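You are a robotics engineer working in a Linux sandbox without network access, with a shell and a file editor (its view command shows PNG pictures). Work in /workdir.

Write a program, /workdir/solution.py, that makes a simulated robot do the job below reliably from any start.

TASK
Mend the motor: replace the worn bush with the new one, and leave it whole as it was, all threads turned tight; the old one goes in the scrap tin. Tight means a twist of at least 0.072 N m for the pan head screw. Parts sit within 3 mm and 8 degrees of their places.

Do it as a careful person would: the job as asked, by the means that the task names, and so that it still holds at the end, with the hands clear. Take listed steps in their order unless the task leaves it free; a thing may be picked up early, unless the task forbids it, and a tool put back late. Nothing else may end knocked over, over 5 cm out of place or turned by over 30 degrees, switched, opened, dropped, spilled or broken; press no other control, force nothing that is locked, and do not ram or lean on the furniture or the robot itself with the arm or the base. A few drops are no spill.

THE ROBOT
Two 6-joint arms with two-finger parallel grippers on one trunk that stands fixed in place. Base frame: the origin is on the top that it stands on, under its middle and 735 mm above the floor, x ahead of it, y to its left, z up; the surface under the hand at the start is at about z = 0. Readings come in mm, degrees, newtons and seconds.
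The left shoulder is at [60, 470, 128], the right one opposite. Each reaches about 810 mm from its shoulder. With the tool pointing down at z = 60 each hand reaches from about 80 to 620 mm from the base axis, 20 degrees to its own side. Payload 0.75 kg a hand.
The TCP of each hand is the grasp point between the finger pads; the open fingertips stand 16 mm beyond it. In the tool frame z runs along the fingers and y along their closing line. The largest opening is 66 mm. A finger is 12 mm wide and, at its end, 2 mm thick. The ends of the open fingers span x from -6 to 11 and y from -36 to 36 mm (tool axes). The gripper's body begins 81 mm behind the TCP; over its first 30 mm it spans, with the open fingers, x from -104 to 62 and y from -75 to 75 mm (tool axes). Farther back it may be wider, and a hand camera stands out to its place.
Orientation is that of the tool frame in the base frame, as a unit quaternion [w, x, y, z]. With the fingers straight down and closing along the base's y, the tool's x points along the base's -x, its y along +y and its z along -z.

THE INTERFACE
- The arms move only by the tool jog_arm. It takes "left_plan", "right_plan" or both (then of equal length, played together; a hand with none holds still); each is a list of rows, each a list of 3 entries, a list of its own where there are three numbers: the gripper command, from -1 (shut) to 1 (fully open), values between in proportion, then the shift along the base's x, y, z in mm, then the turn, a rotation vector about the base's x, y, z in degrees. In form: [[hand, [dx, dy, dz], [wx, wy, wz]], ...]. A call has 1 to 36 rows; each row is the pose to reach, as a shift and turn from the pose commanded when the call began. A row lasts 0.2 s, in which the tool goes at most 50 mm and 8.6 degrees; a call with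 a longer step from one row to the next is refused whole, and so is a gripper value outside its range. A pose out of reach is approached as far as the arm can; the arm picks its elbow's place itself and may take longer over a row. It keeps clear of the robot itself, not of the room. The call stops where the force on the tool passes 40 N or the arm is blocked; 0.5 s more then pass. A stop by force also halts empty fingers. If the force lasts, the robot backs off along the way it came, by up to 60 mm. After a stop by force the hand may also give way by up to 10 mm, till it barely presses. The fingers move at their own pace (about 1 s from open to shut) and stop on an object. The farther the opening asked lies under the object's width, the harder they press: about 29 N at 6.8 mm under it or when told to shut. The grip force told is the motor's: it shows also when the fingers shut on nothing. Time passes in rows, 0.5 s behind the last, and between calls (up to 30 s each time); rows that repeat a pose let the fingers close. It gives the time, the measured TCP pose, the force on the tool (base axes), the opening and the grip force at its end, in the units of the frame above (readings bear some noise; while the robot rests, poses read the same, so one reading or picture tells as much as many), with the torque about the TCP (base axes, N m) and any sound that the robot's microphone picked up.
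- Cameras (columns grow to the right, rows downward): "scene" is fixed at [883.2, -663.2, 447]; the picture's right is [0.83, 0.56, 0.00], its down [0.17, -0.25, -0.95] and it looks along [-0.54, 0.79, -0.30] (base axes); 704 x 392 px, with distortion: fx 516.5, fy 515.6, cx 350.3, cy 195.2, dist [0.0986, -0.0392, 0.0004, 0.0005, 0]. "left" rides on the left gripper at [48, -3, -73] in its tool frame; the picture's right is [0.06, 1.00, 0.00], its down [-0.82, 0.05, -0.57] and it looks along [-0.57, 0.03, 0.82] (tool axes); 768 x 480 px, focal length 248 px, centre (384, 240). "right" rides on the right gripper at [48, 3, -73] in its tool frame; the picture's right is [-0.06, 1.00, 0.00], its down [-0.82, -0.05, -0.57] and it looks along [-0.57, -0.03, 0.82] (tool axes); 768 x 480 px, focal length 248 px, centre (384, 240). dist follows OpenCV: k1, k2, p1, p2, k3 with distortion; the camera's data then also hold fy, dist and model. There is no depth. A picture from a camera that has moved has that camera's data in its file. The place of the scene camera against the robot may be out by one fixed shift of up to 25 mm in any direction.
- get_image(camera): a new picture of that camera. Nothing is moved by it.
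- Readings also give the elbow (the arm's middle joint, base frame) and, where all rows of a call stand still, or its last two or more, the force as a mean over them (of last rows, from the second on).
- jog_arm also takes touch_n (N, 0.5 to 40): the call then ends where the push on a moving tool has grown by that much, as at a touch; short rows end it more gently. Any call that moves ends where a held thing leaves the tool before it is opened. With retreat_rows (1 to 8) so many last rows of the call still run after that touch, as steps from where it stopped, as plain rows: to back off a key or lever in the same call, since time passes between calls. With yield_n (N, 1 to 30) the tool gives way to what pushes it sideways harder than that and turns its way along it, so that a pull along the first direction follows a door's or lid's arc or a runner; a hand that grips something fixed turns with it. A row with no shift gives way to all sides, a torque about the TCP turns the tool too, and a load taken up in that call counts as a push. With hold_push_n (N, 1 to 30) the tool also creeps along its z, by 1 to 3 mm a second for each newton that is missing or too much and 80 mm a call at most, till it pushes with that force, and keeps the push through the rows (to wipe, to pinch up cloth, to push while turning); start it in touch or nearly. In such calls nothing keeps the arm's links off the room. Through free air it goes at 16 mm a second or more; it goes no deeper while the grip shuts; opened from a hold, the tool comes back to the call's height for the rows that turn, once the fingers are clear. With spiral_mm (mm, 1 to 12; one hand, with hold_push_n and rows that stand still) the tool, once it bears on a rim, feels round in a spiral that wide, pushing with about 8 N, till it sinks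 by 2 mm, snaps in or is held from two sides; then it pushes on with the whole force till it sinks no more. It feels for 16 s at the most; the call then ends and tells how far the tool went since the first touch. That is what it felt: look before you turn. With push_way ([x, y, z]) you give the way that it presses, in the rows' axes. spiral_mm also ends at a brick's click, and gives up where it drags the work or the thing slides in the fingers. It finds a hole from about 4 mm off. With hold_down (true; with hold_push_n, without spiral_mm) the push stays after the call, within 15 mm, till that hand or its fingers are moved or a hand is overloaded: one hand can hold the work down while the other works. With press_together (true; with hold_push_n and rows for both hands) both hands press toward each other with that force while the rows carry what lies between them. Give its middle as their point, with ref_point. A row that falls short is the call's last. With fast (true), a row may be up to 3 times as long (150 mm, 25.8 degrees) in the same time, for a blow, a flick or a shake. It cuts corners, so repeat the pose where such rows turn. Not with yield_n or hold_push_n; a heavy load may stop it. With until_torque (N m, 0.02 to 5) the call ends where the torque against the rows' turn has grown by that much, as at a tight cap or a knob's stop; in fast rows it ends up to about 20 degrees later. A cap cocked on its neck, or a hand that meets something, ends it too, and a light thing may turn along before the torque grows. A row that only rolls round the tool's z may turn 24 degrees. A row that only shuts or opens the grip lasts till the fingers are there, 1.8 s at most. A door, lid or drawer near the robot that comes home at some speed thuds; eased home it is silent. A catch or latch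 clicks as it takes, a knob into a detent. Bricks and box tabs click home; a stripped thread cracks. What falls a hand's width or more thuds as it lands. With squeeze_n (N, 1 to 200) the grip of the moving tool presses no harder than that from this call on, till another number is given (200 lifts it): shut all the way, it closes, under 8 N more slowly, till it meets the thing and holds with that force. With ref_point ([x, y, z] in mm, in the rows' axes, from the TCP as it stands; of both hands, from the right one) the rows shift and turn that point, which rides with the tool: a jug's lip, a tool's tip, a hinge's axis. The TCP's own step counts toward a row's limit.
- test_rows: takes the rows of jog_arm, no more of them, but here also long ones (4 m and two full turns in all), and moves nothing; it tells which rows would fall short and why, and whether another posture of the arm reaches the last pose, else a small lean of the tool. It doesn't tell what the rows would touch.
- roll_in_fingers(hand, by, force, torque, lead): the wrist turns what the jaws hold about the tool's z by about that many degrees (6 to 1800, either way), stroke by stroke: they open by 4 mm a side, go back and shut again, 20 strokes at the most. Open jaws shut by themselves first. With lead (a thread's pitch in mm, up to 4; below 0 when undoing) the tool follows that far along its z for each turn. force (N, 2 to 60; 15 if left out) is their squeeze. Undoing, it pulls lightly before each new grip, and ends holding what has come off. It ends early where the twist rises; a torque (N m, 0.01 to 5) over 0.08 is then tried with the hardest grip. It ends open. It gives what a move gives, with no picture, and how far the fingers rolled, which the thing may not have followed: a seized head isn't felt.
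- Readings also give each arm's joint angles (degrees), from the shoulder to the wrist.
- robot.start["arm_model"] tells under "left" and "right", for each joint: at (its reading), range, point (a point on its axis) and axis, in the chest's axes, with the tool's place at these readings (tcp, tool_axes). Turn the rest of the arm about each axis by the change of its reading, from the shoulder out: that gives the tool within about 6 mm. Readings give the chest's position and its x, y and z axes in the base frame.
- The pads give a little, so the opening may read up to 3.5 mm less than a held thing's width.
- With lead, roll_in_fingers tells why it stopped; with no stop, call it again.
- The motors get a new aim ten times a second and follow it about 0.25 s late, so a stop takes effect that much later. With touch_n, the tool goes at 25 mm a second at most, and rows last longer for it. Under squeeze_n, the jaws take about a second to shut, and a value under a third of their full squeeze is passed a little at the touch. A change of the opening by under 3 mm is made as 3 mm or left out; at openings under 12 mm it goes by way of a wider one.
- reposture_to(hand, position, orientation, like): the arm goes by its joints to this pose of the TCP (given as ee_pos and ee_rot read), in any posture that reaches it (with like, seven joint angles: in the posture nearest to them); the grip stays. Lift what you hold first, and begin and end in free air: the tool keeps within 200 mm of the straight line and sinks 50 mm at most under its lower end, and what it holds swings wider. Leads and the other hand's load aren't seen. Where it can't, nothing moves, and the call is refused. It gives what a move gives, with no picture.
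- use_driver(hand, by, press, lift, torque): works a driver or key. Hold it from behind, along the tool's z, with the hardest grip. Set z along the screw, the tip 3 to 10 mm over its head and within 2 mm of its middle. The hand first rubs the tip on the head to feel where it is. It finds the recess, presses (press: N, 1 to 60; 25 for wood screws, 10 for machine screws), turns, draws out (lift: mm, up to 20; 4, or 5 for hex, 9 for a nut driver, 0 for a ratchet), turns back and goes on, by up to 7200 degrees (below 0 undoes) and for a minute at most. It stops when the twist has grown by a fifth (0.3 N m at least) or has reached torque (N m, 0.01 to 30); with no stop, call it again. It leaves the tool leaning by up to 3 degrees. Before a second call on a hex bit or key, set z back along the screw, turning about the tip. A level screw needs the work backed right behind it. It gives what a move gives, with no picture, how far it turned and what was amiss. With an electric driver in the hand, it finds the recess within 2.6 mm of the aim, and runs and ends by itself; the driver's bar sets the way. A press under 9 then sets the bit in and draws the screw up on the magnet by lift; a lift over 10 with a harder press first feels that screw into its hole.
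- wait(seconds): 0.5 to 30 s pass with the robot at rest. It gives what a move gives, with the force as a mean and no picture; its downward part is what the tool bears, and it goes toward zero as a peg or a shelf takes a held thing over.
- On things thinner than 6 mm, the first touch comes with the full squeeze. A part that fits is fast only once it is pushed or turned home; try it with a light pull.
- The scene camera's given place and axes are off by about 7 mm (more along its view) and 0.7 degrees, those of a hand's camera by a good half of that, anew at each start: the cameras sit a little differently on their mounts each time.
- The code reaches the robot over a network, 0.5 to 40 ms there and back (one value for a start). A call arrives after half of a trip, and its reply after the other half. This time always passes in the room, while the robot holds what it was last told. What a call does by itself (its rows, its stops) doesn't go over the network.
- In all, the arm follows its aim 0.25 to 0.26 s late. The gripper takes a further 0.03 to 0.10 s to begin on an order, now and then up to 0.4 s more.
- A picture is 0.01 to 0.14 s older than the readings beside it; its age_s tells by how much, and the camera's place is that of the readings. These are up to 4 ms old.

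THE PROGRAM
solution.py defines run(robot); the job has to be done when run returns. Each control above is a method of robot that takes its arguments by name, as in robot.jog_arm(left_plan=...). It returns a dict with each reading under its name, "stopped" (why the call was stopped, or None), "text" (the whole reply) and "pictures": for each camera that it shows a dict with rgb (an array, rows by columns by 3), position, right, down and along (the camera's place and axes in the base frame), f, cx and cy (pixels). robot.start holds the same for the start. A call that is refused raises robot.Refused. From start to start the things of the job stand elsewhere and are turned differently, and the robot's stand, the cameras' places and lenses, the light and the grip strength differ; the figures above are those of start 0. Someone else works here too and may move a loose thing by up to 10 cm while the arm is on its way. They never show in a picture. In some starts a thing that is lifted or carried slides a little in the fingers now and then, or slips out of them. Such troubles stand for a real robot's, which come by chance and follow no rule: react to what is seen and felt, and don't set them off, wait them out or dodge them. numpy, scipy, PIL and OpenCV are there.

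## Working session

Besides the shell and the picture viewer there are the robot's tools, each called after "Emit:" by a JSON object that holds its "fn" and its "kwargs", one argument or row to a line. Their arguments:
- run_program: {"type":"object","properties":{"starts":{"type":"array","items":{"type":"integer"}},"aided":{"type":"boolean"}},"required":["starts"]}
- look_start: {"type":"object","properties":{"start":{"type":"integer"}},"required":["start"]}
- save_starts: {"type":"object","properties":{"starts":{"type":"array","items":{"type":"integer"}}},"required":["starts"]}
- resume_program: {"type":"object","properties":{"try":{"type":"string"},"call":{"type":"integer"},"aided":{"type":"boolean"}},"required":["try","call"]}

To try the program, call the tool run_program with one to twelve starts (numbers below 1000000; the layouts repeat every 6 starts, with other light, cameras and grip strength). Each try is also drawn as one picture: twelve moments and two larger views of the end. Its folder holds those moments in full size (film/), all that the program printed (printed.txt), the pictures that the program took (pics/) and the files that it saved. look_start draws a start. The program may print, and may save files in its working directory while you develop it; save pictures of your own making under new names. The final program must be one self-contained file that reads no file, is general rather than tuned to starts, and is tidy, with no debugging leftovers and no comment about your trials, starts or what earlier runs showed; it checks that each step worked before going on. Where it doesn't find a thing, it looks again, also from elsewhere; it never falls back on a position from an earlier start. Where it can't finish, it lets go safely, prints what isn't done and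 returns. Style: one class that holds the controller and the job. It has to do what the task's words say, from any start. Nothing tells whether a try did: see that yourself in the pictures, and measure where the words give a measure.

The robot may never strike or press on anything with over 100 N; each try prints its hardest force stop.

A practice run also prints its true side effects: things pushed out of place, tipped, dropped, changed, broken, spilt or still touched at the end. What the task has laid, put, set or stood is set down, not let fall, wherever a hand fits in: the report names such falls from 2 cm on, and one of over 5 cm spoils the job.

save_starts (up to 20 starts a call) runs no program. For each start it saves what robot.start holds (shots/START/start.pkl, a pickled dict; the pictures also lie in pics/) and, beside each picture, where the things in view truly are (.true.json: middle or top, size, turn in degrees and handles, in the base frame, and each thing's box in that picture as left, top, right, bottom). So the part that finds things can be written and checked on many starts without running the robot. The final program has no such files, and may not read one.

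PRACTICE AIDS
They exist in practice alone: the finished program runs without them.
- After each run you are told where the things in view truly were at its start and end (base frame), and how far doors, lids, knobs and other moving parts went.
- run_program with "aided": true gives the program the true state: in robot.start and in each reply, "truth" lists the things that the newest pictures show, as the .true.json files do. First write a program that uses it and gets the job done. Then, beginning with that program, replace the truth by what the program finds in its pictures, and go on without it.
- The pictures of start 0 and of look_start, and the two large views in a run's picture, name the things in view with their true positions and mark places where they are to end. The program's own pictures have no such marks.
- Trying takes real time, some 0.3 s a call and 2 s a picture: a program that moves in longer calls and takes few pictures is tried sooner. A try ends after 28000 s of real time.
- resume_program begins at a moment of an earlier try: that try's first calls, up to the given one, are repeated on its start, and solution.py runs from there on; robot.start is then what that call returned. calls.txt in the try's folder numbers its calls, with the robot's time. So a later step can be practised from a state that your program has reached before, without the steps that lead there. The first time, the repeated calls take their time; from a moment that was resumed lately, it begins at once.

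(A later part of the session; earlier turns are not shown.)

```bash
cd /workdir; sed -n 1,520p dev/core.py
```

```text
from collections import namedtuple

import cv2
import numpy as np
from scipy.ndimage import map_coordinates
from scipy.optimize import least_squares
from scipy.spatial.transform import Rotation

HANDS = ("left", "right")
JOINTS = [0, 1, 3, 4, 5, 6]
UP = np.array([0.0, 0.0, 1.0])
DOWN = np.diag([-1.0, 1.0, -1.0])
FULL_GAP = 66.0
TIP = np.array([0.0, 0.0, 16.0])
PAD = np.array([3.0, 0.0, 16.0])
WRIST_TO_TCP = 199.7
MAX_REACH = 596.0
CAMERA_AT = {"left": np.array([47.6, -2.8, -72.6]), "right": np.array([47.8, 2.8, -72.5])}
CAMERA_TURN = {"left": (-28.05, -26.47, 83.61), "right": (-26.9, -28.52, 90.19)}
TIP_CORNERS_X = (8.5, -1.9)
TAP_SCATTER = np.array([0.03, 0.05, 0.1, 0.09, 0.14, 0.1])

BOARD_Z = 12.0
CAP_Z = 115.0
SCREW_ANGLES = (225, 45, 315, 135)
SCREW_CIRCLE = 36.0
PITCH = 0.8
THREAD_LENGTH = 5.0
POST_Z = 111.6
SAFE_Z = 195.0
TIN_SIZE = (90.0, 110.0)
TIN_RIM_Z = 32.0
TIN_FLOOR_Z = 16.0
LOOKOUTS = ((410, -70), (400, -150), (350, -20), (480, -130), (420, -260), (330, -120))
# Places of the fingertips for calibration: short of the cap, height over it, lean and roll.
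CAP_VIEWS = {"right": ((10, 80, 14, 0), (10, 70, 12, 75), (25, 68, 8, 150), (0, 68, 17, 160), (10, 70, 20, 75),
                       (10, 70, 14, -60), (-10, 70, 30, 0), (110, 70, 25, 0), (25, 68, 8, -20)),
             "left": ((20, 80, 14, 0), (20, 70, 12, 75), (50, 68, 8, 150), (20, 70, 14, -60), (10, 70, 33, 0), (140, 70, 25, 0))}
CAP_HEIGHT = 41.0
CAP_LEAN = 17.0
CAP_ROLL = 160.0
LOW_Z = 75.0
STROKE_LOSS = 10.0
TIGHT = 0.074
LOOSE = 0.045
BOSS_WIDTH = 33.0
SHAFT_Z = 162.0

# seat: height of the foot in the motor; hold: height of the fingertips over the foot; lead: height of the first
# narrow bore over the foot; tint: colour of the top face against the board, as logarithms of red/green and green/blue.
Ring = namedtuple("Ring", "name radius bore height seat hold lead lean squeeze tint")
SLINGER = Ring("oil slinger", 10.0, 4.5, 8.0, 110.0, 2.8, 0.0, 18.0, 3.0, (0.67, -0.18))
RETAINER = Ring("bush retainer", 14.4, 5.0, 30.0, 80.0, 13.0, 28.0, 18.0, 200.0, (-0.14, -0.27))
FELT = Ring("felt ring", 11.0, 4.5, 8.0, 100.0, 2.8, 0.0, 18.0, 3.0, (-0.04, 0.2))
WORN_BUSH = Ring("worn bush", 8.0, 4.6, 20.0, 80.0, 12.0, 0.0, 18.0, 200.0, (-0.05, -0.17))
SCREW_HEAD = Ring("screw head", 4.4, 3.0, 3.5, *[None] * 6)
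Held = namedtuple("Held", "ring foot axis")
Cap = namedtuple("Cap", "top axes")
NEW_BUSH = Ring("new bush", 8.0, 4.4, 20.0, 80.0, 12.0, 0.0, 18.0, 200.0, (0.15, 0.3))


def turn(vector):
    """Rotation matrix of a rotation vector in degrees."""
    return cv2.Rodrigues(np.radians(np.asarray(vector, float)))[0]


def turn_of(matrix):
    """Rotation vector in degrees of a rotation matrix."""
    return Rotation.from_matrix(matrix).as_rotvec(degrees=True)


def about_z(angle):
    return turn([0, 0, angle])


def unit(vector):
    vector = np.asarray(vector, float)
    return vector / np.linalg.norm(vector, axis=-1, keepdims=True)


def polar(radius, angle, z=0.0):
    angle = np.radians(angle)
    return np.stack(np.broadcast_arrays(radius * np.cos(angle), radius * np.sin(angle), z), -1).astype(float)


def bearing(vector):
    return float(np.degrees(np.arctan2(vector[1], vector[0])))


def wrap(angle, period=360.0):
    return (angle + period / 2) % period - period / 2


def sample(image, pixels):
    return map_coordinates(image, [pixels[..., 1], pixels[..., 0]], order=1, mode="nearest")


def project(view, points):
    local = (np.asarray(points, float) - view["at"]) @ view["axes"]
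    return local[..., :2] / np.maximum(local[..., 2:], 1e-3) * view["f"] + view["centre"]


def rays(view, pixels):
    flat = (np.asarray(pixels, float) - view["centre"]) / view["f"]
    return np.concatenate([flat, np.ones_like(flat[..., :1])], -1) @ view["axes"].T


def on_level(view, pixels, z):
    ray = rays(view, pixels)
    return view["at"] + ray * (z - view["at"][2]) / np.minimum(ray[..., 2:], -1e-6)


def colours(image, pixels):
    flat = pixels.reshape(-1, pixels.shape[-2], 2).astype(np.float32)
    return cv2.remap(image, flat, None, cv2.INTER_LINEAR, borderMode=cv2.BORDER_REPLICATE).reshape(*pixels.shape[:-1], 3)


def contrast(image, pixels, steps):
    first, second = colours(image, pixels + steps), colours(image, pixels - steps)
    return np.linalg.norm(first - second, axis=-1), (first + second).mean(-1) / 2 + 25


def ring_outline(view, ring, foot, axis=UP, swell=0.0):
    """Pixels along a ring's visible edges, and the normals there. Takes many places at once."""
    foot = np.asarray(foot, float)[..., None, :]
    sight = view["at"] - foot
    near = unit(sight - (sight @ axis)[..., None] * axis)
    angle = np.radians(np.r_[0:360:15, 0:360:22.5, -60:61:15, [-87, 87] * 3])[:, None]
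    radius = np.repeat([ring.radius + swell, ring.bore, ring.radius + swell], [24, 16, 15])[:, None]
    height = np.repeat([1, 0, 0.25, 0.5, 0.75], [40, 9, 2, 2, 2])[:, None] * ring.height
    outward = np.cos(angle) * near + np.sin(angle) * np.cross(axis, near)
    points = foot + radius * outward + height * axis
    along = np.cross(axis, outward)
    along[..., -6:, :] = axis
    pixels = project(view, points)
    return pixels, unit(project(view, points + 0.1 * along) - pixels + 1e-9)[..., ::-1] * [-1, 1]


VENTS = np.concatenate([
    polar(radius, sector + (np.arange(count) - (count - 1) / 2) * pitch)
    for sector in (0, 90, 180, 270)
    for radius, pitch, count in ((24.5, 22.0, 3), (34.0, 15.4, 4), (43.5, 13.0, 5))])


class Unfinished(Exception):
    pass


class MotorRepair:
    def __init__(self, robot):
        self.robot = robot
        self.chain, self.shoulder = {}, {}
        chest = np.array(robot.start["chest position"], float)
        for hand in HANDS:
            model = robot.start["arm_model"][hand]
            left, _, right = np.linalg.svd(np.array(model["tool_axes"]).T)
            self.chain[hand] = dict(
                zero=np.array(model["at"])[JOINTS], limits=np.array(model["range"])[JOINTS],
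                points=np.array(model["point"])[JOINTS] + chest, axes=unit(np.array(model["axis"])[JOINTS]),
                tcp=np.array(model["tcp"]) + chest, tool=left @ right)
            self.shoulder[hand] = self.chain[hand]["points"][1]
        self.joints, self.reading = {}, None
        self.note(robot.start)
        self.aim = {hand: self.joints[hand] + self.band(hand, self.joints[hand]).mean(0) for hand in HANDS}
        self.band_shift = {hand: np.zeros((2, 6)) for hand in HANDS}
        self.grip = {hand: 1.0 for hand in HANDS}
        self.errors = {hand: np.zeros(12) for hand in HANDS}
        self.motor = None
        self.places = {}

    def log(self, *a):
        pass

    # ---------------------------------------------------------------- kinematics

    def forward(self, hand, joints):
        """TCP position, tool axes and Jacobian (mm and degrees per degree) at these joint angles."""
        chain = self.chain[hand]
        axes, shift, points, lines = np.eye(3), np.zeros(3), [], []
        for point, axis, angle in zip(chain["points"], chain["axes"], joints - chain["zero"]):
            points.append(axes @ point + shift)
            lines.append(axes @ axis)
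            axes = axes @ turn(axis * angle)
            shift = points[-1] - axes @ point
        position = axes @ chain["tcp"] + shift
        lines = np.array(lines)
        jacobian = np.vstack([np.radians(np.cross(lines, position - np.array(points))).T, lines.T])
        return position, axes @ chain["tool"], jacobian

    def inverse(self, hand, position, axes, joints):
        limits = self.chain[hand]["limits"] + [[4, -4]] * 6
        limits[2, 0] = 19.0
        weight = np.array([1, 1, 1, 3, 3, 3.0])
        for _ in range(60):
            now, now_axes, jacobian = self.forward(hand, joints)
            miss = np.r_[position - now, turn_of(axes @ now_axes.T)] * weight
            if np.linalg.norm(miss) < 0.01:
                break
            jacobian = jacobian * weight[:, None]
            step = np.linalg.solve(jacobian.T @ jacobian + 0.003 * np.eye(6), jacobian.T @ miss)
            joints = np.clip(joints + step * min(1, 10 / np.abs(step).max()), limits[:, 0], limits[:, 1])
        return joints, np.linalg.norm(miss)

    def note(self, reply):
        """Keeps a reply, and the joint angles that fit its coarse angles and its finer pose best."""
        self.reading = reply
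        for hand in HANDS:
            coarse = np.array(reply[hand + "_joint angles"], float)[JOINTS]
            position, axes, jacobian = self.forward(hand, coarse)
            read_axes = Rotation.from_quat(np.roll(reply[hand + "_ee_rot"], -1)).as_matrix()
            miss = np.r_[reply[hand + "_ee_pos"] - position, turn_of(read_axes @ axes.T)]
            weight = np.array([10, 10, 10, 15, 15, 15.0])
            self.joints[hand] = coarse + np.linalg.lstsq(
                np.vstack([jacobian * weight[:, None], 25 * np.eye(6)]), np.r_[miss * weight, np.zeros(6)], rcond=None)[0]
        return reply

    def pose(self, hand, point=TIP):
        """Where a point of the tool truly is, and the tool's true axes."""
        position, axes, _ = self.forward(hand, self.joints[hand] + self.errors[hand][:6])
        return position + axes @ point, axes

    def gap(self, hand):
        return self.reading[hand + "_finger_gap"]

    def attitude(self, hand, place, lean=0.0, roll=0.0):
        """Tool axes that lean away from the shoulder; at roll 0 the camera is on the shoulder's side."""
        return about_z(bearing(place - self.shoulder[hand])) @ turn([0, -lean, 0]) @ DOWN @ about_z(roll)

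    def least_lean(self, hand, place, reach=MAX_REACH):
        """The least lean with which the fingertips reach this place."""
        way = place - self.shoulder[hand]
        leans = np.arange(0.0, 70.0, 0.25)
        tool = polar(WRIST_TO_TCP + TIP[2], leans)
        return leans[np.argmax(np.hypot(np.linalg.norm(way[:2]) - tool[:, 1], way[2] + tool[:, 0]) <= reach)]

    # ---------------------------------------------------------------- motion

    def band(self, hand, joints):
        """How far each joint's aim leads it when it creeps down (row 0) or up (row 1) against friction."""
        position, axes, _ = self.forward(hand, joints)
        load = np.linalg.norm((position - WRIST_TO_TCP * axes[:, 2] - self.shoulder[hand])[:2]) - 400
        return np.array([[-0.25, -1.52 - 0.0058 * load, -1.05, -0.2, -0.3, -0.3],
                         [0.28, -0.32 - 0.0015 * load, 0.05, 0.2, 0.15, 0.35]])

    def send(self, hand, aims, gaps=None, **options):
        """Plays a list of joint aims, and of finger openings if given, as rows of jog_arm."""
        for first in range(0, len(aims), 36):
            start, start_axes, _ = self.forward(hand, self.aim[hand])
            rows = []
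            for index, aim in enumerate(aims[first:first + 36], first):
                position, axes, _ = self.forward(hand, aim)
                if gaps is not None:
                    self.grip[hand] = float(np.clip(2 * gaps[index] / FULL_GAP - 1, -1, 1))
                rows.append([self.grip[hand], (position - start).tolist(), turn_of(axes @ start_axes.T).tolist()])
            reply = self.note(self.robot.jog_arm(**{hand + "_plan": rows}, **options))
            self.aim[hand] = aim
            if reply["stopped"]:
                self.log("STOP", reply["stopped"])
                self.hold_here(hand)
                return False
        return True

    def hold_here(self, hand):
        """Gives the arm an absolute aim that holds it where it stands, after the robot moved the aim by itself."""
        self.band_shift[hand][:] = 0
        self.aim[hand] = self.joints[hand] + self.band(hand, self.joints[hand]).mean(0)
        self.fix_aim(hand)

    def fix_aim(self, hand):
        position, axes, _ = self.forward(hand, self.aim[hand])
        try:
            self.note(self.robot.reposture_to(hand=hand, position=position.tolist(),
                                              orientation=np.roll(Rotation.from_matrix(axes).as_quat(), 1).tolist()))
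        except self.robot.Refused as refusal:
            self.log("REFUSED", refusal)
            self.aim[hand] = self.joints[hand].copy()

    def learn_band(self, hand, before, heading):
        """Updates the friction band from how the joints followed a move through free air."""
        joints = self.joints[hand]
        lead = self.aim[hand] - joints - self.band(hand, joints)
        shift = self.band_shift[hand]
        for j in range(6):
            if heading[j]:
                side = int(heading[j] > 0)
                if (joints[j] - before[j]) * heading[j] > 0.5:
                    shift[:, j] += 0.4 * np.clip(lead[side, j] - shift[side, j], -1, 1)

    def follow(self, hand, poses, point=TIP, free=True, **options):
        """Carries a point of the tool through poses, with the aim leading each joint by its friction."""
        offsets = self.errors[hand][:6]
        before = joints = self.joints[hand]
        lead = self.aim[hand] - joints
        anchor, heading, aims = joints.copy(), np.zeros(6), []
        for index, (place, axes) in enumerate(poses, 1):
            joints, miss = self.inverse(hand, place - axes @ point, axes, joints + offsets)
            joints = joints - offsets
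            if miss > (2 if index == len(poses) else 25):
                raise Unfinished(f"a place is out of the {hand} arm's reach")
            moving = np.abs(joints - anchor) > 0.08
            heading[moving] = np.sign(joints - anchor)[moving]
            anchor[moving] = joints[moving]
            band = self.band(hand, joints) + self.band_shift[hand]
            lead = np.where(heading > 0, band[1], np.where(heading < 0, band[0], lead))
            aims.append(joints + lead)
        done = self.send(hand, aims, **options)
        if done and free:
            self.learn_band(hand, before, heading)
        return done

    def glide(self, hand, place, axes=None, point=TIP, step=25.0, **options):
        """Carries a point of the tool along a straight line."""
        origin, origin_axes = self.pose(hand, point)
        swing = np.zeros(3) if axes is None else turn_of(axes @ origin_axes.T)
        count = int(max(np.linalg.norm(place - origin) / step, np.linalg.norm(swing) / 6.0)) + 1
        shares = np.arange(1, count + 1) / count
        poses = [(origin + (place - origin) * share, turn(swing * share) @ origin_axes) for share in shares]
        return self.follow(hand, poses, point, **options)

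    def lean_and_roll(self, hand):
        place, axes = self.pose(hand)
        lean = np.degrees(np.arcsin(axes[:, 2] @ unit((place - self.shoulder[hand]) * [1, 1, 0])))
        roll = bearing(self.attitude(hand, place, lean).T @ axes[:, 0])
        return lean, roll

    def travel(self, hand, place, lean=0.0, roll=None, step=30.0, **options):
        """Carries the fingertips along a straight line, leaning more than asked only where the reach demands."""
        origin, origin_axes = self.pose(hand)
        first = np.array(self.lean_and_roll(hand))
        last = np.array([max(lean, self.least_lean(hand, place)), first[1] if roll is None else roll])
        rest = turn_of(origin_axes @ self.attitude(hand, origin, *first).T)
        swing = np.linalg.norm(last - first) + abs(bearing(place - self.shoulder[hand]) - bearing(origin - self.shoulder[hand]))
        count = int(max(np.linalg.norm(place - origin) / step, swing / 6.5)) + 1
        poses = []
        for share in np.arange(1, count + 1) / count:
            way, (lean, roll) = origin + (place - origin) * share, first + (last - first) * share
            poses.append((way, turn(rest * (1 - share)) @ self.attitude(hand, way, max(lean, self.least_lean(hand, way)), roll)))
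        return self.follow(hand, poses, **options)

    def rise(self, hand, z, step=12.0, **options):
        """Lifts the fingertips straight up to a height."""
        place = self.pose(hand)[0]
        return place[2] > z - 4 or self.travel(hand, np.r_[place[:2], z], self.lean_and_roll(hand)[0], step=step,
                                               free=False, **options)

    def settle(self, hand, place, axes, point=TIP, within=0.4, height=0.8, tries=14):
        """Taps the sticking joints along till a point of the tool rests at a place; tells whether it got there."""
        scale = np.array([1 / within, 1 / within, 1 / height, 0.5, 0.5, 0.5])
        for attempt in range(tries + 1):
            before = self.joints[hand]
            position, now_axes, jacobian = self.forward(hand, before + self.errors[hand][:6])
            arm = now_axes @ point
            miss = np.r_[place - position - arm, turn_of(axes @ now_axes.T)] * scale
            self.log("  settle", miss / scale)
            arrived = max(np.linalg.norm(miss[:2]), abs(miss[2]), np.linalg.norm(miss[3:])) < 1
            if arrived or attempt == tries:
                self.log("settled", attempt, miss / scale)
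                return arrived
            jacobian[:3] += np.radians(np.cross(jacobian[3:].T, arm)).T
            step = self.cheapest_step(jacobian * scale[:, None], miss)
            heading = np.sign(step)
            nominal = self.band(hand, before)
            band = nominal + self.band_shift[hand]
            middle = before + band.mean(0)
            tap = middle + heading * 0.6 * (band[1] - band[0]) + 1.4 * step
            if not self.send(hand, [tap, middle + step]):
                return False
            short = np.clip(step - (self.joints[hand] - before), -0.3, 0.3)
            for j in np.flatnonzero(heading):
                self.band_shift[hand][int(heading[j] > 0), j] += 0.6 * short[j]
            width = np.diff(self.band_shift[hand], axis=0)[0]
            kept = np.clip(width, *(np.diff(nominal, axis=0) * [[-0.4], [0.8]]))
            self.band_shift[hand] = self.band_shift[hand].mean(0) + kept * [[-0.5], [0.5]]

    @staticmethod
    def cheapest_step(jacobian, miss):
        """The joint step that makes up a miss while moving as few joints as it can."""
        best = (np.inf, None)
        lever = np.linalg.norm(jacobian, axis=0)
        for choice in range(1, 64):
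            used = [j for j in range(6) if choice >> j & 1]
            step = np.zeros(6)
            part = jacobian[:, used]
            step[used] = np.linalg.solve(part.T @ part + 0.5 * np.eye(len(used)), part.T @ miss)
            doubt = lever * (TAP_SCATTER + 0.15 * np.abs(step)) * (step != 0)
            cost = np.sum((jacobian @ step - miss) ** 2) + 0.5 * step @ step + 0.5 * doubt @ doubt
            best = min(best, (cost, step), key=lambda entry: entry[0])
        return best[1]

    def set_gap(self, hand, gap, **options):
        self.send(hand, [self.aim[hand]], [gap], **options)

    # ---------------------------------------------------------------- cameras

    def place_camera(self, view, errors):
        position, axes, _ = self.forward(view["hand"], view["joints"] + errors[:6])
        mount = turn(errors[9:12]) @ turn(CAMERA_TURN[view["hand"]])
        return dict(view, at=position + axes @ (CAMERA_AT[view["hand"]] + errors[6:9]), axes=axes @ mount,
                    tcp=position, tool=axes)

    def look(self, hand):
        self.note(self.robot.wait(seconds=0.5))
        picture = self.robot.get_image(camera=hand)["pictures"][hand]
        view = dict(hand=hand, rgb=picture["rgb"].astype(np.float32), f=picture["f"], gap=self.gap(hand),
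                    centre=np.array([picture["cx"], picture["cy"]]) - 0.5, joints=self.joints[hand].copy())
        return self.place_camera(view, self.errors[hand])

    def tip_corners(self, gap):
        return np.array([[x, side * gap / 2, TIP[2]] for side in (-1, 1) for x in TIP_CORNERS_X])

    def find_fingertips(self, view):
        """The two corners of each open fingertip in the picture, or None against an unquiet background."""
        grey = view["rgb"].mean(2)
        tone = np.log(cv2.GaussianBlur(grey, (0, 0), 1) + 10)
        guess = project(view, view["tcp"] + self.tip_corners(view["gap"]) @ view["tool"].T)
        flanks = {"right": (((-28, 10), (-7, 21)), ((30, 6.5), (10, 25))),
                  "left": (((-30, 6.5), (-10, 25)), ((28, 10), (7, 21)))}[view["hand"]]
        shifts = np.stack(np.meshgrid(np.arange(-30, 31), np.arange(-30, 31)), -1).reshape(-1, 1, 1, 2)
        across, corners = np.arange(-5, 5.01, 0.25), []
        for (upper, lower), (back, inner), side in zip(guess.reshape(2, 2, 2), unit(flanks), (-1, 1)):
            ends = np.array([[upper + 6 * back, upper + 45 * back],
                             [upper + 0.15 * (lower - upper), upper + 0.85 * (lower - upper)],
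                             [lower + 3 * inner, lower + 22 * inner]])
            points = ends[:, :1] + (ends[:, 1:] - ends[:, :1]) * np.linspace(0, 1, 16)[:, None]
            normals = unit(ends[:, 1:] - ends[:, :1])[..., ::-1] * [-1, 1]
            normals *= np.sign(np.sum(normals * (ends[:, :1] - (upper + lower) / 2 - [15 * side, 5]), -1))[..., None]
            contrast = sample(tone, shifts + points + 2.5 * normals) - sample(tone, shifts + points - 2.5 * normals)
            points = points + shifts[np.clip(contrast, -1, 0.7).mean((1, 2)).argmax(), 0]
            lines = []
            for line, normal in zip(points, normals):
                slope = np.gradient(sample(grey, line[:, None] + normal * across[:, None]), axis=1)
                slope = cv2.GaussianBlur(slope, (9, 1), 2)
                weight = np.clip(slope - 0.5 * slope.max(1, keepdims=True), 0, None) + 1e-9
                edge = line + normal * (weight @ across / weight.sum(1))[:, None]
                fit = cv2.fitLine(edge.astype(np.float32), cv2.DIST_HUBER, 0, 0.01, 0.01).ravel()
                if np.std(edge @ [-fit[1], fit[0]]) > 0.35:
                    return None
                lines.append([-fit[1], fit[0], fit[1] * fit[2] - fit[0] * fit[3]])
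            for first, second in zip(lines, lines[1:]):
                corner = np.cross(first, second)
                corners.append(corner[:2] / corner[2])
        return np.array(corners)

    def calibrate(self, hand, fingertips, sightings, motor):
        """Fits the arm's joint offsets and its camera's mount to fingertips and vents. Gives the motor's place."""
        spread = np.array([1, 1, 1, 3, 3, 6, 3, 3, 3, 0.4, 0.4, 0.4, 20, 20, 1e-3, 10])

        def misfit(values):
            errors, place = values[:12], motor + values[12:]
            parts = [values / spread]
            for view, corners in fingertips:
                view = self.place_camera(view, errors)
                tips = project(view, view["tcp"] + self.tip_corners(view["gap"]) @ view["tool"].T)
                parts.append((tips - corners).ravel() / 0.15)
            for view, points, pixels in sightings:
                world = points @ about_z(place[3]).T + place[:3]
                parts.append((project(self.place_camera(view, errors), world) - pixels).ravel() / np.sqrt(len(points) * 0.03))
            return np.concatenate(parts)

        fit = least_squares(misfit, np.r_[self.errors[hand], np.zeros(4)], loss="soft_l1", f_scale=2.0, x_scale="jac")
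        self.errors[hand] = fit.x[:12]
        self.log("calib" if len(sightings) > 5 else "  calib", hand, fit.x[:12], motor + fit.x[12:], np.abs(fit.fun[16:24]).max(), np.std(fit.fun[24:]) if sightings else "")
        return motor + fit.x[12:]

    def find_vents(self, view):
        grey = cv2.GaussianBlur(view["rgb"].min(2), (0, 0), 0.5)
        ground = cv2.morphologyEx(grey, cv2.MORPH_CLOSE, cv2.getStructuringElement(cv2.MORPH_ELLIPSE, (31, 31)))
        dark = (grey < 0.66 * ground) & (ground > 0.55 * np.percentile(grey, 99.5))
        _, _, boxes, centres = cv2.connectedComponentsWithStats(dark.astype(np.uint8), connectivity=4)
        area = boxes[:, 4]
        return centres[(area > 6) & (area < 700) & (area > 0.4 * boxes[:, 2] * boxes[:, 3])]

    def find_cap(self, view, z, near=None):
        """Finds the cap by its vents. Gives its top's middle, its axes, the vents matched and their pixels."""
        pixels = self.find_vents(view)
        seen = on_level(view, pixels, z)[:, :2]
        keep = np.linalg.norm(seen - (view["at"] if near is None else near)[:2], axis=1) < (450 if near is None else 70)
        pixels, seen = pixels[keep], seen[keep]
        if len(seen) < 12:
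            return None
        crowd = (np.linalg.norm(seen[:, None] - seen, axis=2) < 30).sum(1)
        middle = seen[crowd.argmax()]
        best = (0, None, None)
        for scale in (0.94, 1.0, 1.06):
            for yaw in np.arange(-45, 45, 2.0):
                votes = (seen[:, None] - scale * (VENTS @ about_z(yaw).T)[:, :2] - middle).reshape(-1, 2)
                tally = np.histogram2d(*votes.T, bins=140, range=[[-70, 70]] * 2)[0]
                tally = cv2.GaussianBlur(tally, (0, 0), 1.1)
                if tally.max() > best[0]:
                    best = (tally.max(), middle + np.array(np.unravel_index(tally.argmax(), tally.shape)) - 69.5, yaw, scale)
        _, centre, yaw, scale = best
        centre = view["at"] + (np.r_[centre, z] - view["at"]) / scale
        values = np.r_[centre, 0, 0, 0]

        def vents(values):
            return project(view, values[:3] + VENTS @ (turn(values[3:]) @ about_z(yaw)).T)

        for gate in (5, 3.5, 2, 1.5):
            apart = np.linalg.norm(vents(values)[:, None] - pixels, axis=2)
            found = apart.min(1) < gate
            if found.sum() < 12:
                return None
            matched = pixels[apart.argmin(1)[found]]
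            values = least_squares(lambda v: np.r_[(vents(v)[found] - matched).ravel(), v[3:5] * 0.05], values,
                                   loss="soft_l1", f_scale=0.4).x
        return values[:3], turn(values[3:]) @ about_z(yaw), VENTS[found], matched

    def sight_posts(self, view):
        """Places the open motor by the dark holes of its posts; tells whether they were seen."""
        steps = np.arange(-10, 10.1, 0.25)
        grid = np.stack(np.meshgrid(steps, steps, [0.0]), -1)[:, :, 0]
        radius = np.linalg.norm(grid, axis=-1)[18:-18, 18:-18]
        hole, rim = radius < 2.3, (radius > 3.3) & (radius < 5.5)
        template = (rim / rim.sum() - hole / hole.sum()).astype(np.float32)
        spokes = polar(SCREW_CIRCLE, np.array(SCREW_ANGLES) + self.motor[3])
        rows, shifts = [], []
        for spoke in spokes:
            patch = sample(view["rgb"].mean(2), project(view, np.r_[self.motor[:2], POST_Z] + spoke + grid))
            match = cv2.matchTemplate(patch.astype(np.float32), template, cv2.TM_CCOEFF_NORMED)
            peak = np.unravel_index(match.argmax(), match.shape)
```

```bash
cd /workdir; sed -n 520,830p dev/core.py
```

```text
            peak = np.unravel_index(match.argmax(), match.shape)
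            self.log("  post", match.max(), np.array(peak[::-1]) / 4 - 4.5)
            if match.max() > 0.6:
                weight = np.clip(match - 0.8 * match.max(), 0, None)
                rows += [[1, 0, -np.radians(spoke[1])], [0, 1, np.radians(spoke[0])]]
                shifts += [weight.sum(side) @ steps[22:-22] / weight.sum() for side in (0, 1)]
        if len(rows) < 4:
            return False
        shift = np.linalg.lstsq(np.array(rows + [[0, 0, 0.3]]), np.r_[shifts, 0], rcond=None)[0]
        self.log("posts", len(rows) // 2, shift, rows @ shift - shifts)
        if np.abs(rows @ shift - shifts).max() > 0.8:
            return False
        self.motor[[0, 1, 3]] += shift
        return True

    def fit_ring(self, view, ring, foot, spread, axis=UP):
        """Fits a ring's outline to the picture's edges. Gives its foot, its axis and the share of the outline found."""
        image, across = cv2.GaussianBlur(view["rgb"], (0, 0), 0.7), np.arange(-4, 4.01, 0.125)
        values = np.zeros(6)

        def placed(values):
            return foot + values[:3], turn([*values[3:5], 0]) @ axis, values[5]

        for width in (3.0, 1.5, 1.0):
            pixels, normals = ring_outline(view, ring, *placed(values))
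            step, level = contrast(image, pixels[:, None] + normals[:, None] * across[:, None], 0.7 * normals[:, None])
            best = (step * np.exp(-0.25 * (across / width) ** 2)).argmax(1)
            edges = pixels + normals * across[best, None]
            weight = np.clip((step / level)[np.arange(len(best)), best] / 0.15, 0, 1)
            fit = least_squares(lambda v: np.r_[np.sum((ring_outline(view, ring, *placed(v))[0] - edges) * normals, 1)
                                                * weight / 0.4, v / np.r_[spread, 0.3]], values, loss="cauchy")
            values = fit.x
        return *placed(values)[:2], np.mean((np.abs(fit.fun[:-6]) < 2 * weight) & (weight > 0.3))

    def find_ring(self, view, ring, near, reach):
        """The foot of a ring that stands upright within reach of a place and on its level, or None."""
        image = cv2.GaussianBlur(view["rgb"], (0, 0), 1.0)
        steps = np.arange(-reach, reach + 0.1, max(1.0, reach / 75))
        feet = near + np.stack(np.meshgrid(steps, steps, [0.0]), -1).reshape(-1, 3)
        pixels, normals = ring_outline(view, ring, feet)
        step, level = contrast(image, pixels, 1.5 * normals)
        score = np.sqrt(np.clip(step / level, 0, 0.4)).mean(1)
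        for other, place in self.places.items():
            if other != ring:
                score[np.linalg.norm(feet - place, axis=1) < 25] = 0
        for _ in range(4):
            guess = feet[score.argmax()]
            foot, _, share = self.fit_ring(view, ring, guess, [3, 3, 0.01, 0.01, 0.01])
            facing = bearing(view["at"] - foot) + np.arange(-50, 51, 10)
            wall, board = (np.log(np.median(colours(image, project(view, foot + polar(radius, angles, z))), 0) + 25)
                           for radius, angles, z in ((ring.radius, facing, ring.height / 2), (ring.radius + 25, np.arange(0, 360, 15), 0)))
            self.log("ring", ring.name, foot, score.max(), share, np.diff(board - wall), (wall - board).mean())
            if share > 0.78 and score.max() > 0.4:
                return foot
            score[np.linalg.norm(feet - guess, axis=1) < ring.radius] = 0
        return None

    # ---------------------------------------------------------------- screws

    def screw_place(self, angle):
        return self.motor[:3] + polar(SCREW_CIRCLE, angle + self.motor[3])

    def rolled(self, aim, start, end, step=23):
        count = int(abs(end - start) / step) + 1
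        return [np.r_[aim[:5], angle] for angle in np.linspace(start, end, count + 1)[1:]]

    def height_tap(self, hand, rise):
        """The shoulder's aim for one row that moves the tool up by about this much."""
        joints = self.joints[hand]
        step = rise / self.forward(hand, joints)[2][2, 1]
        band = self.band(hand, joints)[:, 1] + self.band_shift[hand][:, 1]
        return joints[1] + band.mean() + np.sign(step) * 0.6 * (band[1] - band[0]) + 1.4 * step

    def sight_cap(self, hand):
        found = self.find_cap(self.look(hand), CAP_Z, self.motor[:3])
        if found is not None:
            self.log("cap moved", found[0] - self.motor[:3], turn_of(found[1]), len(found[2]))
            self.motor[:2] = found[0][:2]
            self.motor[3] += wrap(bearing(found[1][:, 0]) - self.motor[3], 90)
        return found

    def straddle_screw(self, hand, angle, risen):
        """Brings the open fingers down round a screw's head. Gives the joints and the lean there, and whether
        the screw lies behind the shaft, where the arm is stretched and the fingers have little room."""
        place = self.screw_place(angle)
        far = (place - self.motor[:3]) @ unit(place - self.shoulder[hand]) > SCREW_CIRCLE / 2
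        lean = self.least_lean(hand, place + UP, 593.0 if far else 583.0)
        middle = wrap(bearing(self.attitude(hand, place, lean).T @ (place - self.on_shaft(SHAFT_Z))), 180 if far else 360)
        self.set_gap(hand, 19)
        if np.linalg.norm((self.pose(hand)[0] - place)[:2]) > 12:
            self.rise(hand, CAP_Z + 60)
            high = place + 60 * UP
            self.travel(hand, high, lean, middle)
            self.sight_cap(hand)
            place = self.screw_place(angle)
        near = place + (risen + 9) * UP
        axes = self.attitude(hand, near, max(lean, self.least_lean(hand, near)), middle)
        self.glide(hand, near, axes, step=12)
        self.settle(hand, near, axes, within=1.2, height=3.0)
        axes = self.attitude(hand, place, lean, middle)
        low = place + (1.5 + risen / 2) * UP
        self.glide(hand, low, axes, step=3, free=False)
        offsets = self.errors[hand][:6]
        joints = self.inverse(hand, low - axes @ TIP, axes, self.joints[hand] + offsets)[0] - offsets
        self.log("screw", angle, place, lean, middle, self.pose(hand)[0] - place)
        return joints, lean, far

    def turn_screw(self, hand, angle, way, total, risen, torque=None):
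        """Turns a screw in (way 1) or out (-1) by strokes of the wrist, and gives how far it went.

        With a torque the strokes take the hardest grip and end early: going in once the screw has twice
        withstood that torque, going out once it no longer does. Gives None if that never happens."""
        done, stalls = 0.0, 0
        for _ in range(10):
            joints, lean, far = self.straddle_screw(hand, angle, np.clip(risen - way * done / 360 * PITCH, 0, THREAD_LENGTH))
            start, end = joints[5] + way * np.array([-1, 1]) * (27 if far else 50)
            rest = joints + (self.band(hand, joints) + self.band_shift[hand]).mean(0)
            if far:
                rest[1:3] += 0.5
            floor = CAP_Z + 7 * np.sin(np.radians(lean))
            held, ended, misses, at = False, False, 0, self.aim[hand][5]
            while misses < 2:
                top = CAP_Z + 2.5 + 0.8 * np.clip(risen - way * done / 360 * PITCH, 0, THREAD_LENGTH)
                z = self.pose(hand)[0][2]
                aims = [np.r_[rest[:5], at]]
                if held and torque:
                    stalled = not self.send(hand, self.rolled(rest, at, end, 8), until_torque=torque)
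                    self.log("torque", torque, stalled, self.joints[hand][5] - at, z - floor, self.gap(hand))
                    stalls += stalled and z > floor + 0.2
                    ended = stalls >= 2 if way > 0 else not stalled
                    aims = [np.r_[rest[:5], self.aim[hand][5]]] + self.rolled(rest, self.aim[hand][5], end) + [np.r_[rest[:5], end]]
                elif held:
                    aims += self.rolled(rest, at, end) + [np.r_[rest[:5], end]]
                if held:
                    done, at = done + abs(end - at) - STROKE_LOSS, end
                gaps = [(self.grip[hand] + 1) * FULL_GAP / 2] * len(aims)
                if ended or done >= total:
                    aims += [aims[-1]] + self.rolled(rest, at, joints[5])
                    self.send(hand, aims, gaps + [15] * (len(aims) - len(gaps)))
                    self.set_gap(hand, 19)
                    return done if ended or not torque else None
                aims += [aims[-1]] + self.rolled(rest, at, start)
                at, closing = start, np.r_[rest[:5], start]
                if z > floor + 0.8 * (top - floor) or (way > 0 and not far and z < floor + 0.4):
                    aims += [np.r_[rest[0], self.height_tap(hand, floor + 0.45 * (top - floor) - z), closing[2:]], closing]
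                aims += [closing, closing]
                gaps += [15] * (len(aims) - len(gaps)) + [0 if torque else 5.5]
                if not self.send(hand, aims + [closing], gaps):
                    break
                held = 7.3 < self.gap(hand) < 10.5 and self.reading[hand + "_gripper_force"] > 8.5
                misses = 0 if held else misses + 1
                self.log("  " if held else "miss", f"{done:.0f} top {top - CAP_Z:.1f}", self.pose(hand)[0] - self.screw_place(angle), self.gap(hand), self.reading[hand + "_gripper_force"])
            self.set_gap(hand, 15)
            self.send(hand, self.rolled(self.aim[hand], self.aim[hand][5], joints[5]))
            self.set_gap(hand, 19)
            self.rise(hand, CAP_Z + 24)
            self.sight_cap(hand)
        raise Unfinished("a screw's head could not be gripped")

    def undo_screw(self, hand, angle):
        done = self.turn_screw(hand, angle, -1, 900, 0.0, LOOSE)
        if done is None:
            raise Unfinished("a screw does not come loose")
        self.turn_screw(hand, angle, -1, THREAD_LENGTH / PITCH * 360 + 300, 0.0)

    def tighten_screw(self, hand, angle):
        self.turn_screw(hand, angle, 1, THREAD_LENGTH / PITCH * 360, THREAD_LENGTH)
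        if self.turn_screw(hand, angle, 1, 1500, 0.0, TIGHT) is None:
            raise Unfinished("a screw does not get tight")

    # ---------------------------------------------------------------- rings

    def on_shaft(self, z):
        return np.r_[self.motor[:2], z]

    def holds(self, hand, width):
        return width - 5 < self.gap(hand) < width + 2

    def go_over(self, hand, place, lean, roll=0.0):
        """Takes the fingertips up, across and down to a place, high enough to clear the motor if they pass it."""
        origin = self.pose(hand)[0]
        way = origin + np.linspace(0, 1, 20)[:, None] * (place - origin)
        height = SAFE_Z if hand == "right" or np.linalg.norm(way[:, :2] - self.motor[:2], axis=1).min() < 120 else LOW_Z
        if np.linalg.norm((place - origin)[:2]) > 20 or abs(self.lean_and_roll(hand)[1] - roll) > 20:
            self.rise(hand, height, step=25.0)
            self.travel(hand, np.r_[place[:2], max(height, place[2])], lean, roll)
        self.travel(hand, place, lean, roll)

    def grasp(self, hand, place, axes, width, squeeze):
        """Lowers the open fingers round an upright thing and shuts them. Tells whether they hold it."""
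        self.set_gap(hand, width + 15)
        self.glide(hand, place + 13 * UP, axes, PAD, step=12)
        self.settle(hand, place + 13 * UP, axes, PAD, within=2.0, height=4.0)
        self.glide(hand, place + UP / 2, axes, PAD, step=4, free=False)
        self.settle(hand, place + UP / 2, axes, PAD, within=1.0, height=0.9, tries=8)
        self.set_gap(hand, 0, squeeze_n=squeeze)
        return self.holds(hand, width)

    def let_go(self, hand, width):
        self.set_gap(hand, width + 13, squeeze_n=200)
        self.rise(hand, self.pose(hand)[0][2] + 30)

    def in_tool(self, hand, place):
        position, axes = self.pose(hand, np.zeros(3))
        return axes.T @ (place - position)

    def take_ring(self, hand, ring, foot):
        """Grips a standing ring. Gives its foot and its axis in the tool's frame, or None."""
        if not self.grasp(hand, foot + ring.hold * UP, self.attitude(hand, foot, ring.lean), 2 * ring.radius, ring.squeeze):
            self.log("GRASP MISSED", ring.name, self.gap(hand))
            self.let_go(hand, 2 * ring.radius)
            return None
        view = self.look(hand)
        guess = foot - view["tool"][:, 1] * self.in_tool(hand, foot)[1]
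        seen, _, share = self.fit_ring(view, ring, guess, [2, 2, 0.01, 0.01, 0.01])
        self.log("took", ring.name, self.in_tool(hand, guess), self.in_tool(hand, seen), share, self.gap(hand), self.reading[hand + "_gripper_force"])
        return Held(ring, self.in_tool(hand, seen if share > 0.5 else guess) * [1, 0, 1], view["tool"].T @ UP)

    def upright(self, hand, axis, place):
        """The tool's axes over a place that put a held thing's axis upright."""
        axes = self.attitude(hand, place)
        normal = np.cross(axes @ axis, UP)
        return turn(unit(normal + 1e-12) * np.degrees(np.arcsin(np.linalg.norm(normal)))) @ axes

    def carry(self, hand, held, place, height):
        """Carries a ring up to a height, across and down till its foot is at a place. Tells whether it is still held."""
        origin = self.pose(hand, held.foot)[0]
        for way in (np.r_[origin[:2], height], np.r_[place[:2], height], place):
            if np.linalg.norm(way - self.pose(hand, held.foot)[0]) > 5:
                self.glide(hand, way, self.upright(hand, held.axis, way), held.foot, step=18)
            if not self.holds(hand, 2 * held.ring.radius):
                self.log("LOST", held.ring.name, self.pose(hand)[0])
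                return False
        return True

    def set_down(self, hand, held, place, height):
        """Stands a ring at a place; tells whether it stayed in the fingers till there."""
        if not self.carry(hand, held, place + 12 * UP, height):
            return False
        self.glide(hand, place - 2.5 * UP, self.upright(hand, held.axis, place), held.foot, step=3, free=False)
        self.log("set down", held.ring.name, self.pose(hand, held.foot)[0] - place, self.reading[hand + "_ft_force"])
        self.let_go(hand, 2 * held.ring.radius)
        return True

    def locate(self, hand, ring, near):
        """Finds a ring on the board: from close above the place where it should be, else from higher up and all round."""
        self.set_gap(hand, FULL_GAP)
        for shift in (None, (0, 0), (-50, 40), (-50, -40), (30, 0)):
            rough = near
            if shift is not None:
                self.go_over(hand, np.r_[near[:2] + shift, SAFE_Z], 5.0)
                rough = self.find_ring(self.look(hand), ring, near, 130)
            if rough is not None:
                self.go_over(hand, np.r_[rough[:2], LOW_Z], ring.lean)
                foot = self.find_ring(self.look(hand), ring, rough, 20)
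                if foot is not None:
                    return foot
        raise Unfinished(f"the {ring.name} was not found")

    def pick_up(self, hand, ring):
        for _ in range(4):
            self.places[ring] = self.locate(hand, ring, self.places[ring])
            held = self.take_ring(hand, ring, self.places[ring])
            if held:
                return held
        raise Unfinished(f"the {ring.name} could not be gripped")

    def sight_shaft(self, hand, lean, roll=0.0):
        for shift in (0.0, 15.0, 30.0):
            self.go_over(hand, self.on_shaft(SHAFT_Z + 20) - shift * unit((self.motor[:3] - self.shoulder[hand]) * [1, 1, 0]), lean, roll)
            view = self.look(hand)
            if self.sight_posts(view):
                return view
        raise Unfinished("the open motor was not made out")

    def take_off(self, hand, ring, place):
        """Draws a ring off the shaft and stands it on the board."""
        for _ in range(3):
            self.set_gap(hand, 2 * ring.radius + 15)
            self.sight_shaft(hand, ring.lean)
            held = self.take_ring(hand, ring, self.on_shaft(ring.seat))
            if held:
                self.glide(hand, self.on_shaft(SHAFT_Z + 8), None, held.foot, step=6, free=False)
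                if self.holds(hand, 2 * ring.radius):
                    break
                self.log("LOST on shaft", ring.name)
                self.let_go(hand, 2 * ring.radius)
        else:
            raise Unfinished(f"the {ring.name} does not come off the shaft")
        self.places[ring] = place
        self.set_down(hand, held, place, SHAFT_Z + 14)
        self.places[ring] = self.locate(hand, ring, place)

    def stir(self, hand, place, axes, point, radius):
        """Carries a point of the tool once round a place and back to it."""
        circle = place + polar(radius, np.arange(0, 361, 45))
        return self.follow(hand, [(way, axes) for way in [*circle, place]], point, free=False)

    def press_down(self, hand, place, axes, point, limit, radii):
        """Lowers a point of the tool toward a place, stirring while it stays above a height. Tells whether it got below."""
        self.glide(hand, place, axes, point, step=2.5, free=False)
        for radius in radii:
            self.log("pressing", radius, self.pose(hand, point)[0] - np.r_[place[:2], limit], self.reading[hand + "_ft_force"], self.gap(hand))
            if self.pose(hand, point)[0][2] < limit:
                return True
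            self.stir(hand, place - UP, axes, point, radius)
        return self.pose(hand, point)[0][2] < limit

    def has_slid(self, view, held):
        expected, axis = view["tcp"] + view["tool"] @ held.foot, view["tool"] @ held.axis
        foot, seen_axis, share = self.fit_ring(view, held.ring, expected, [2, 2, 0.01, 3, 3], axis)
```

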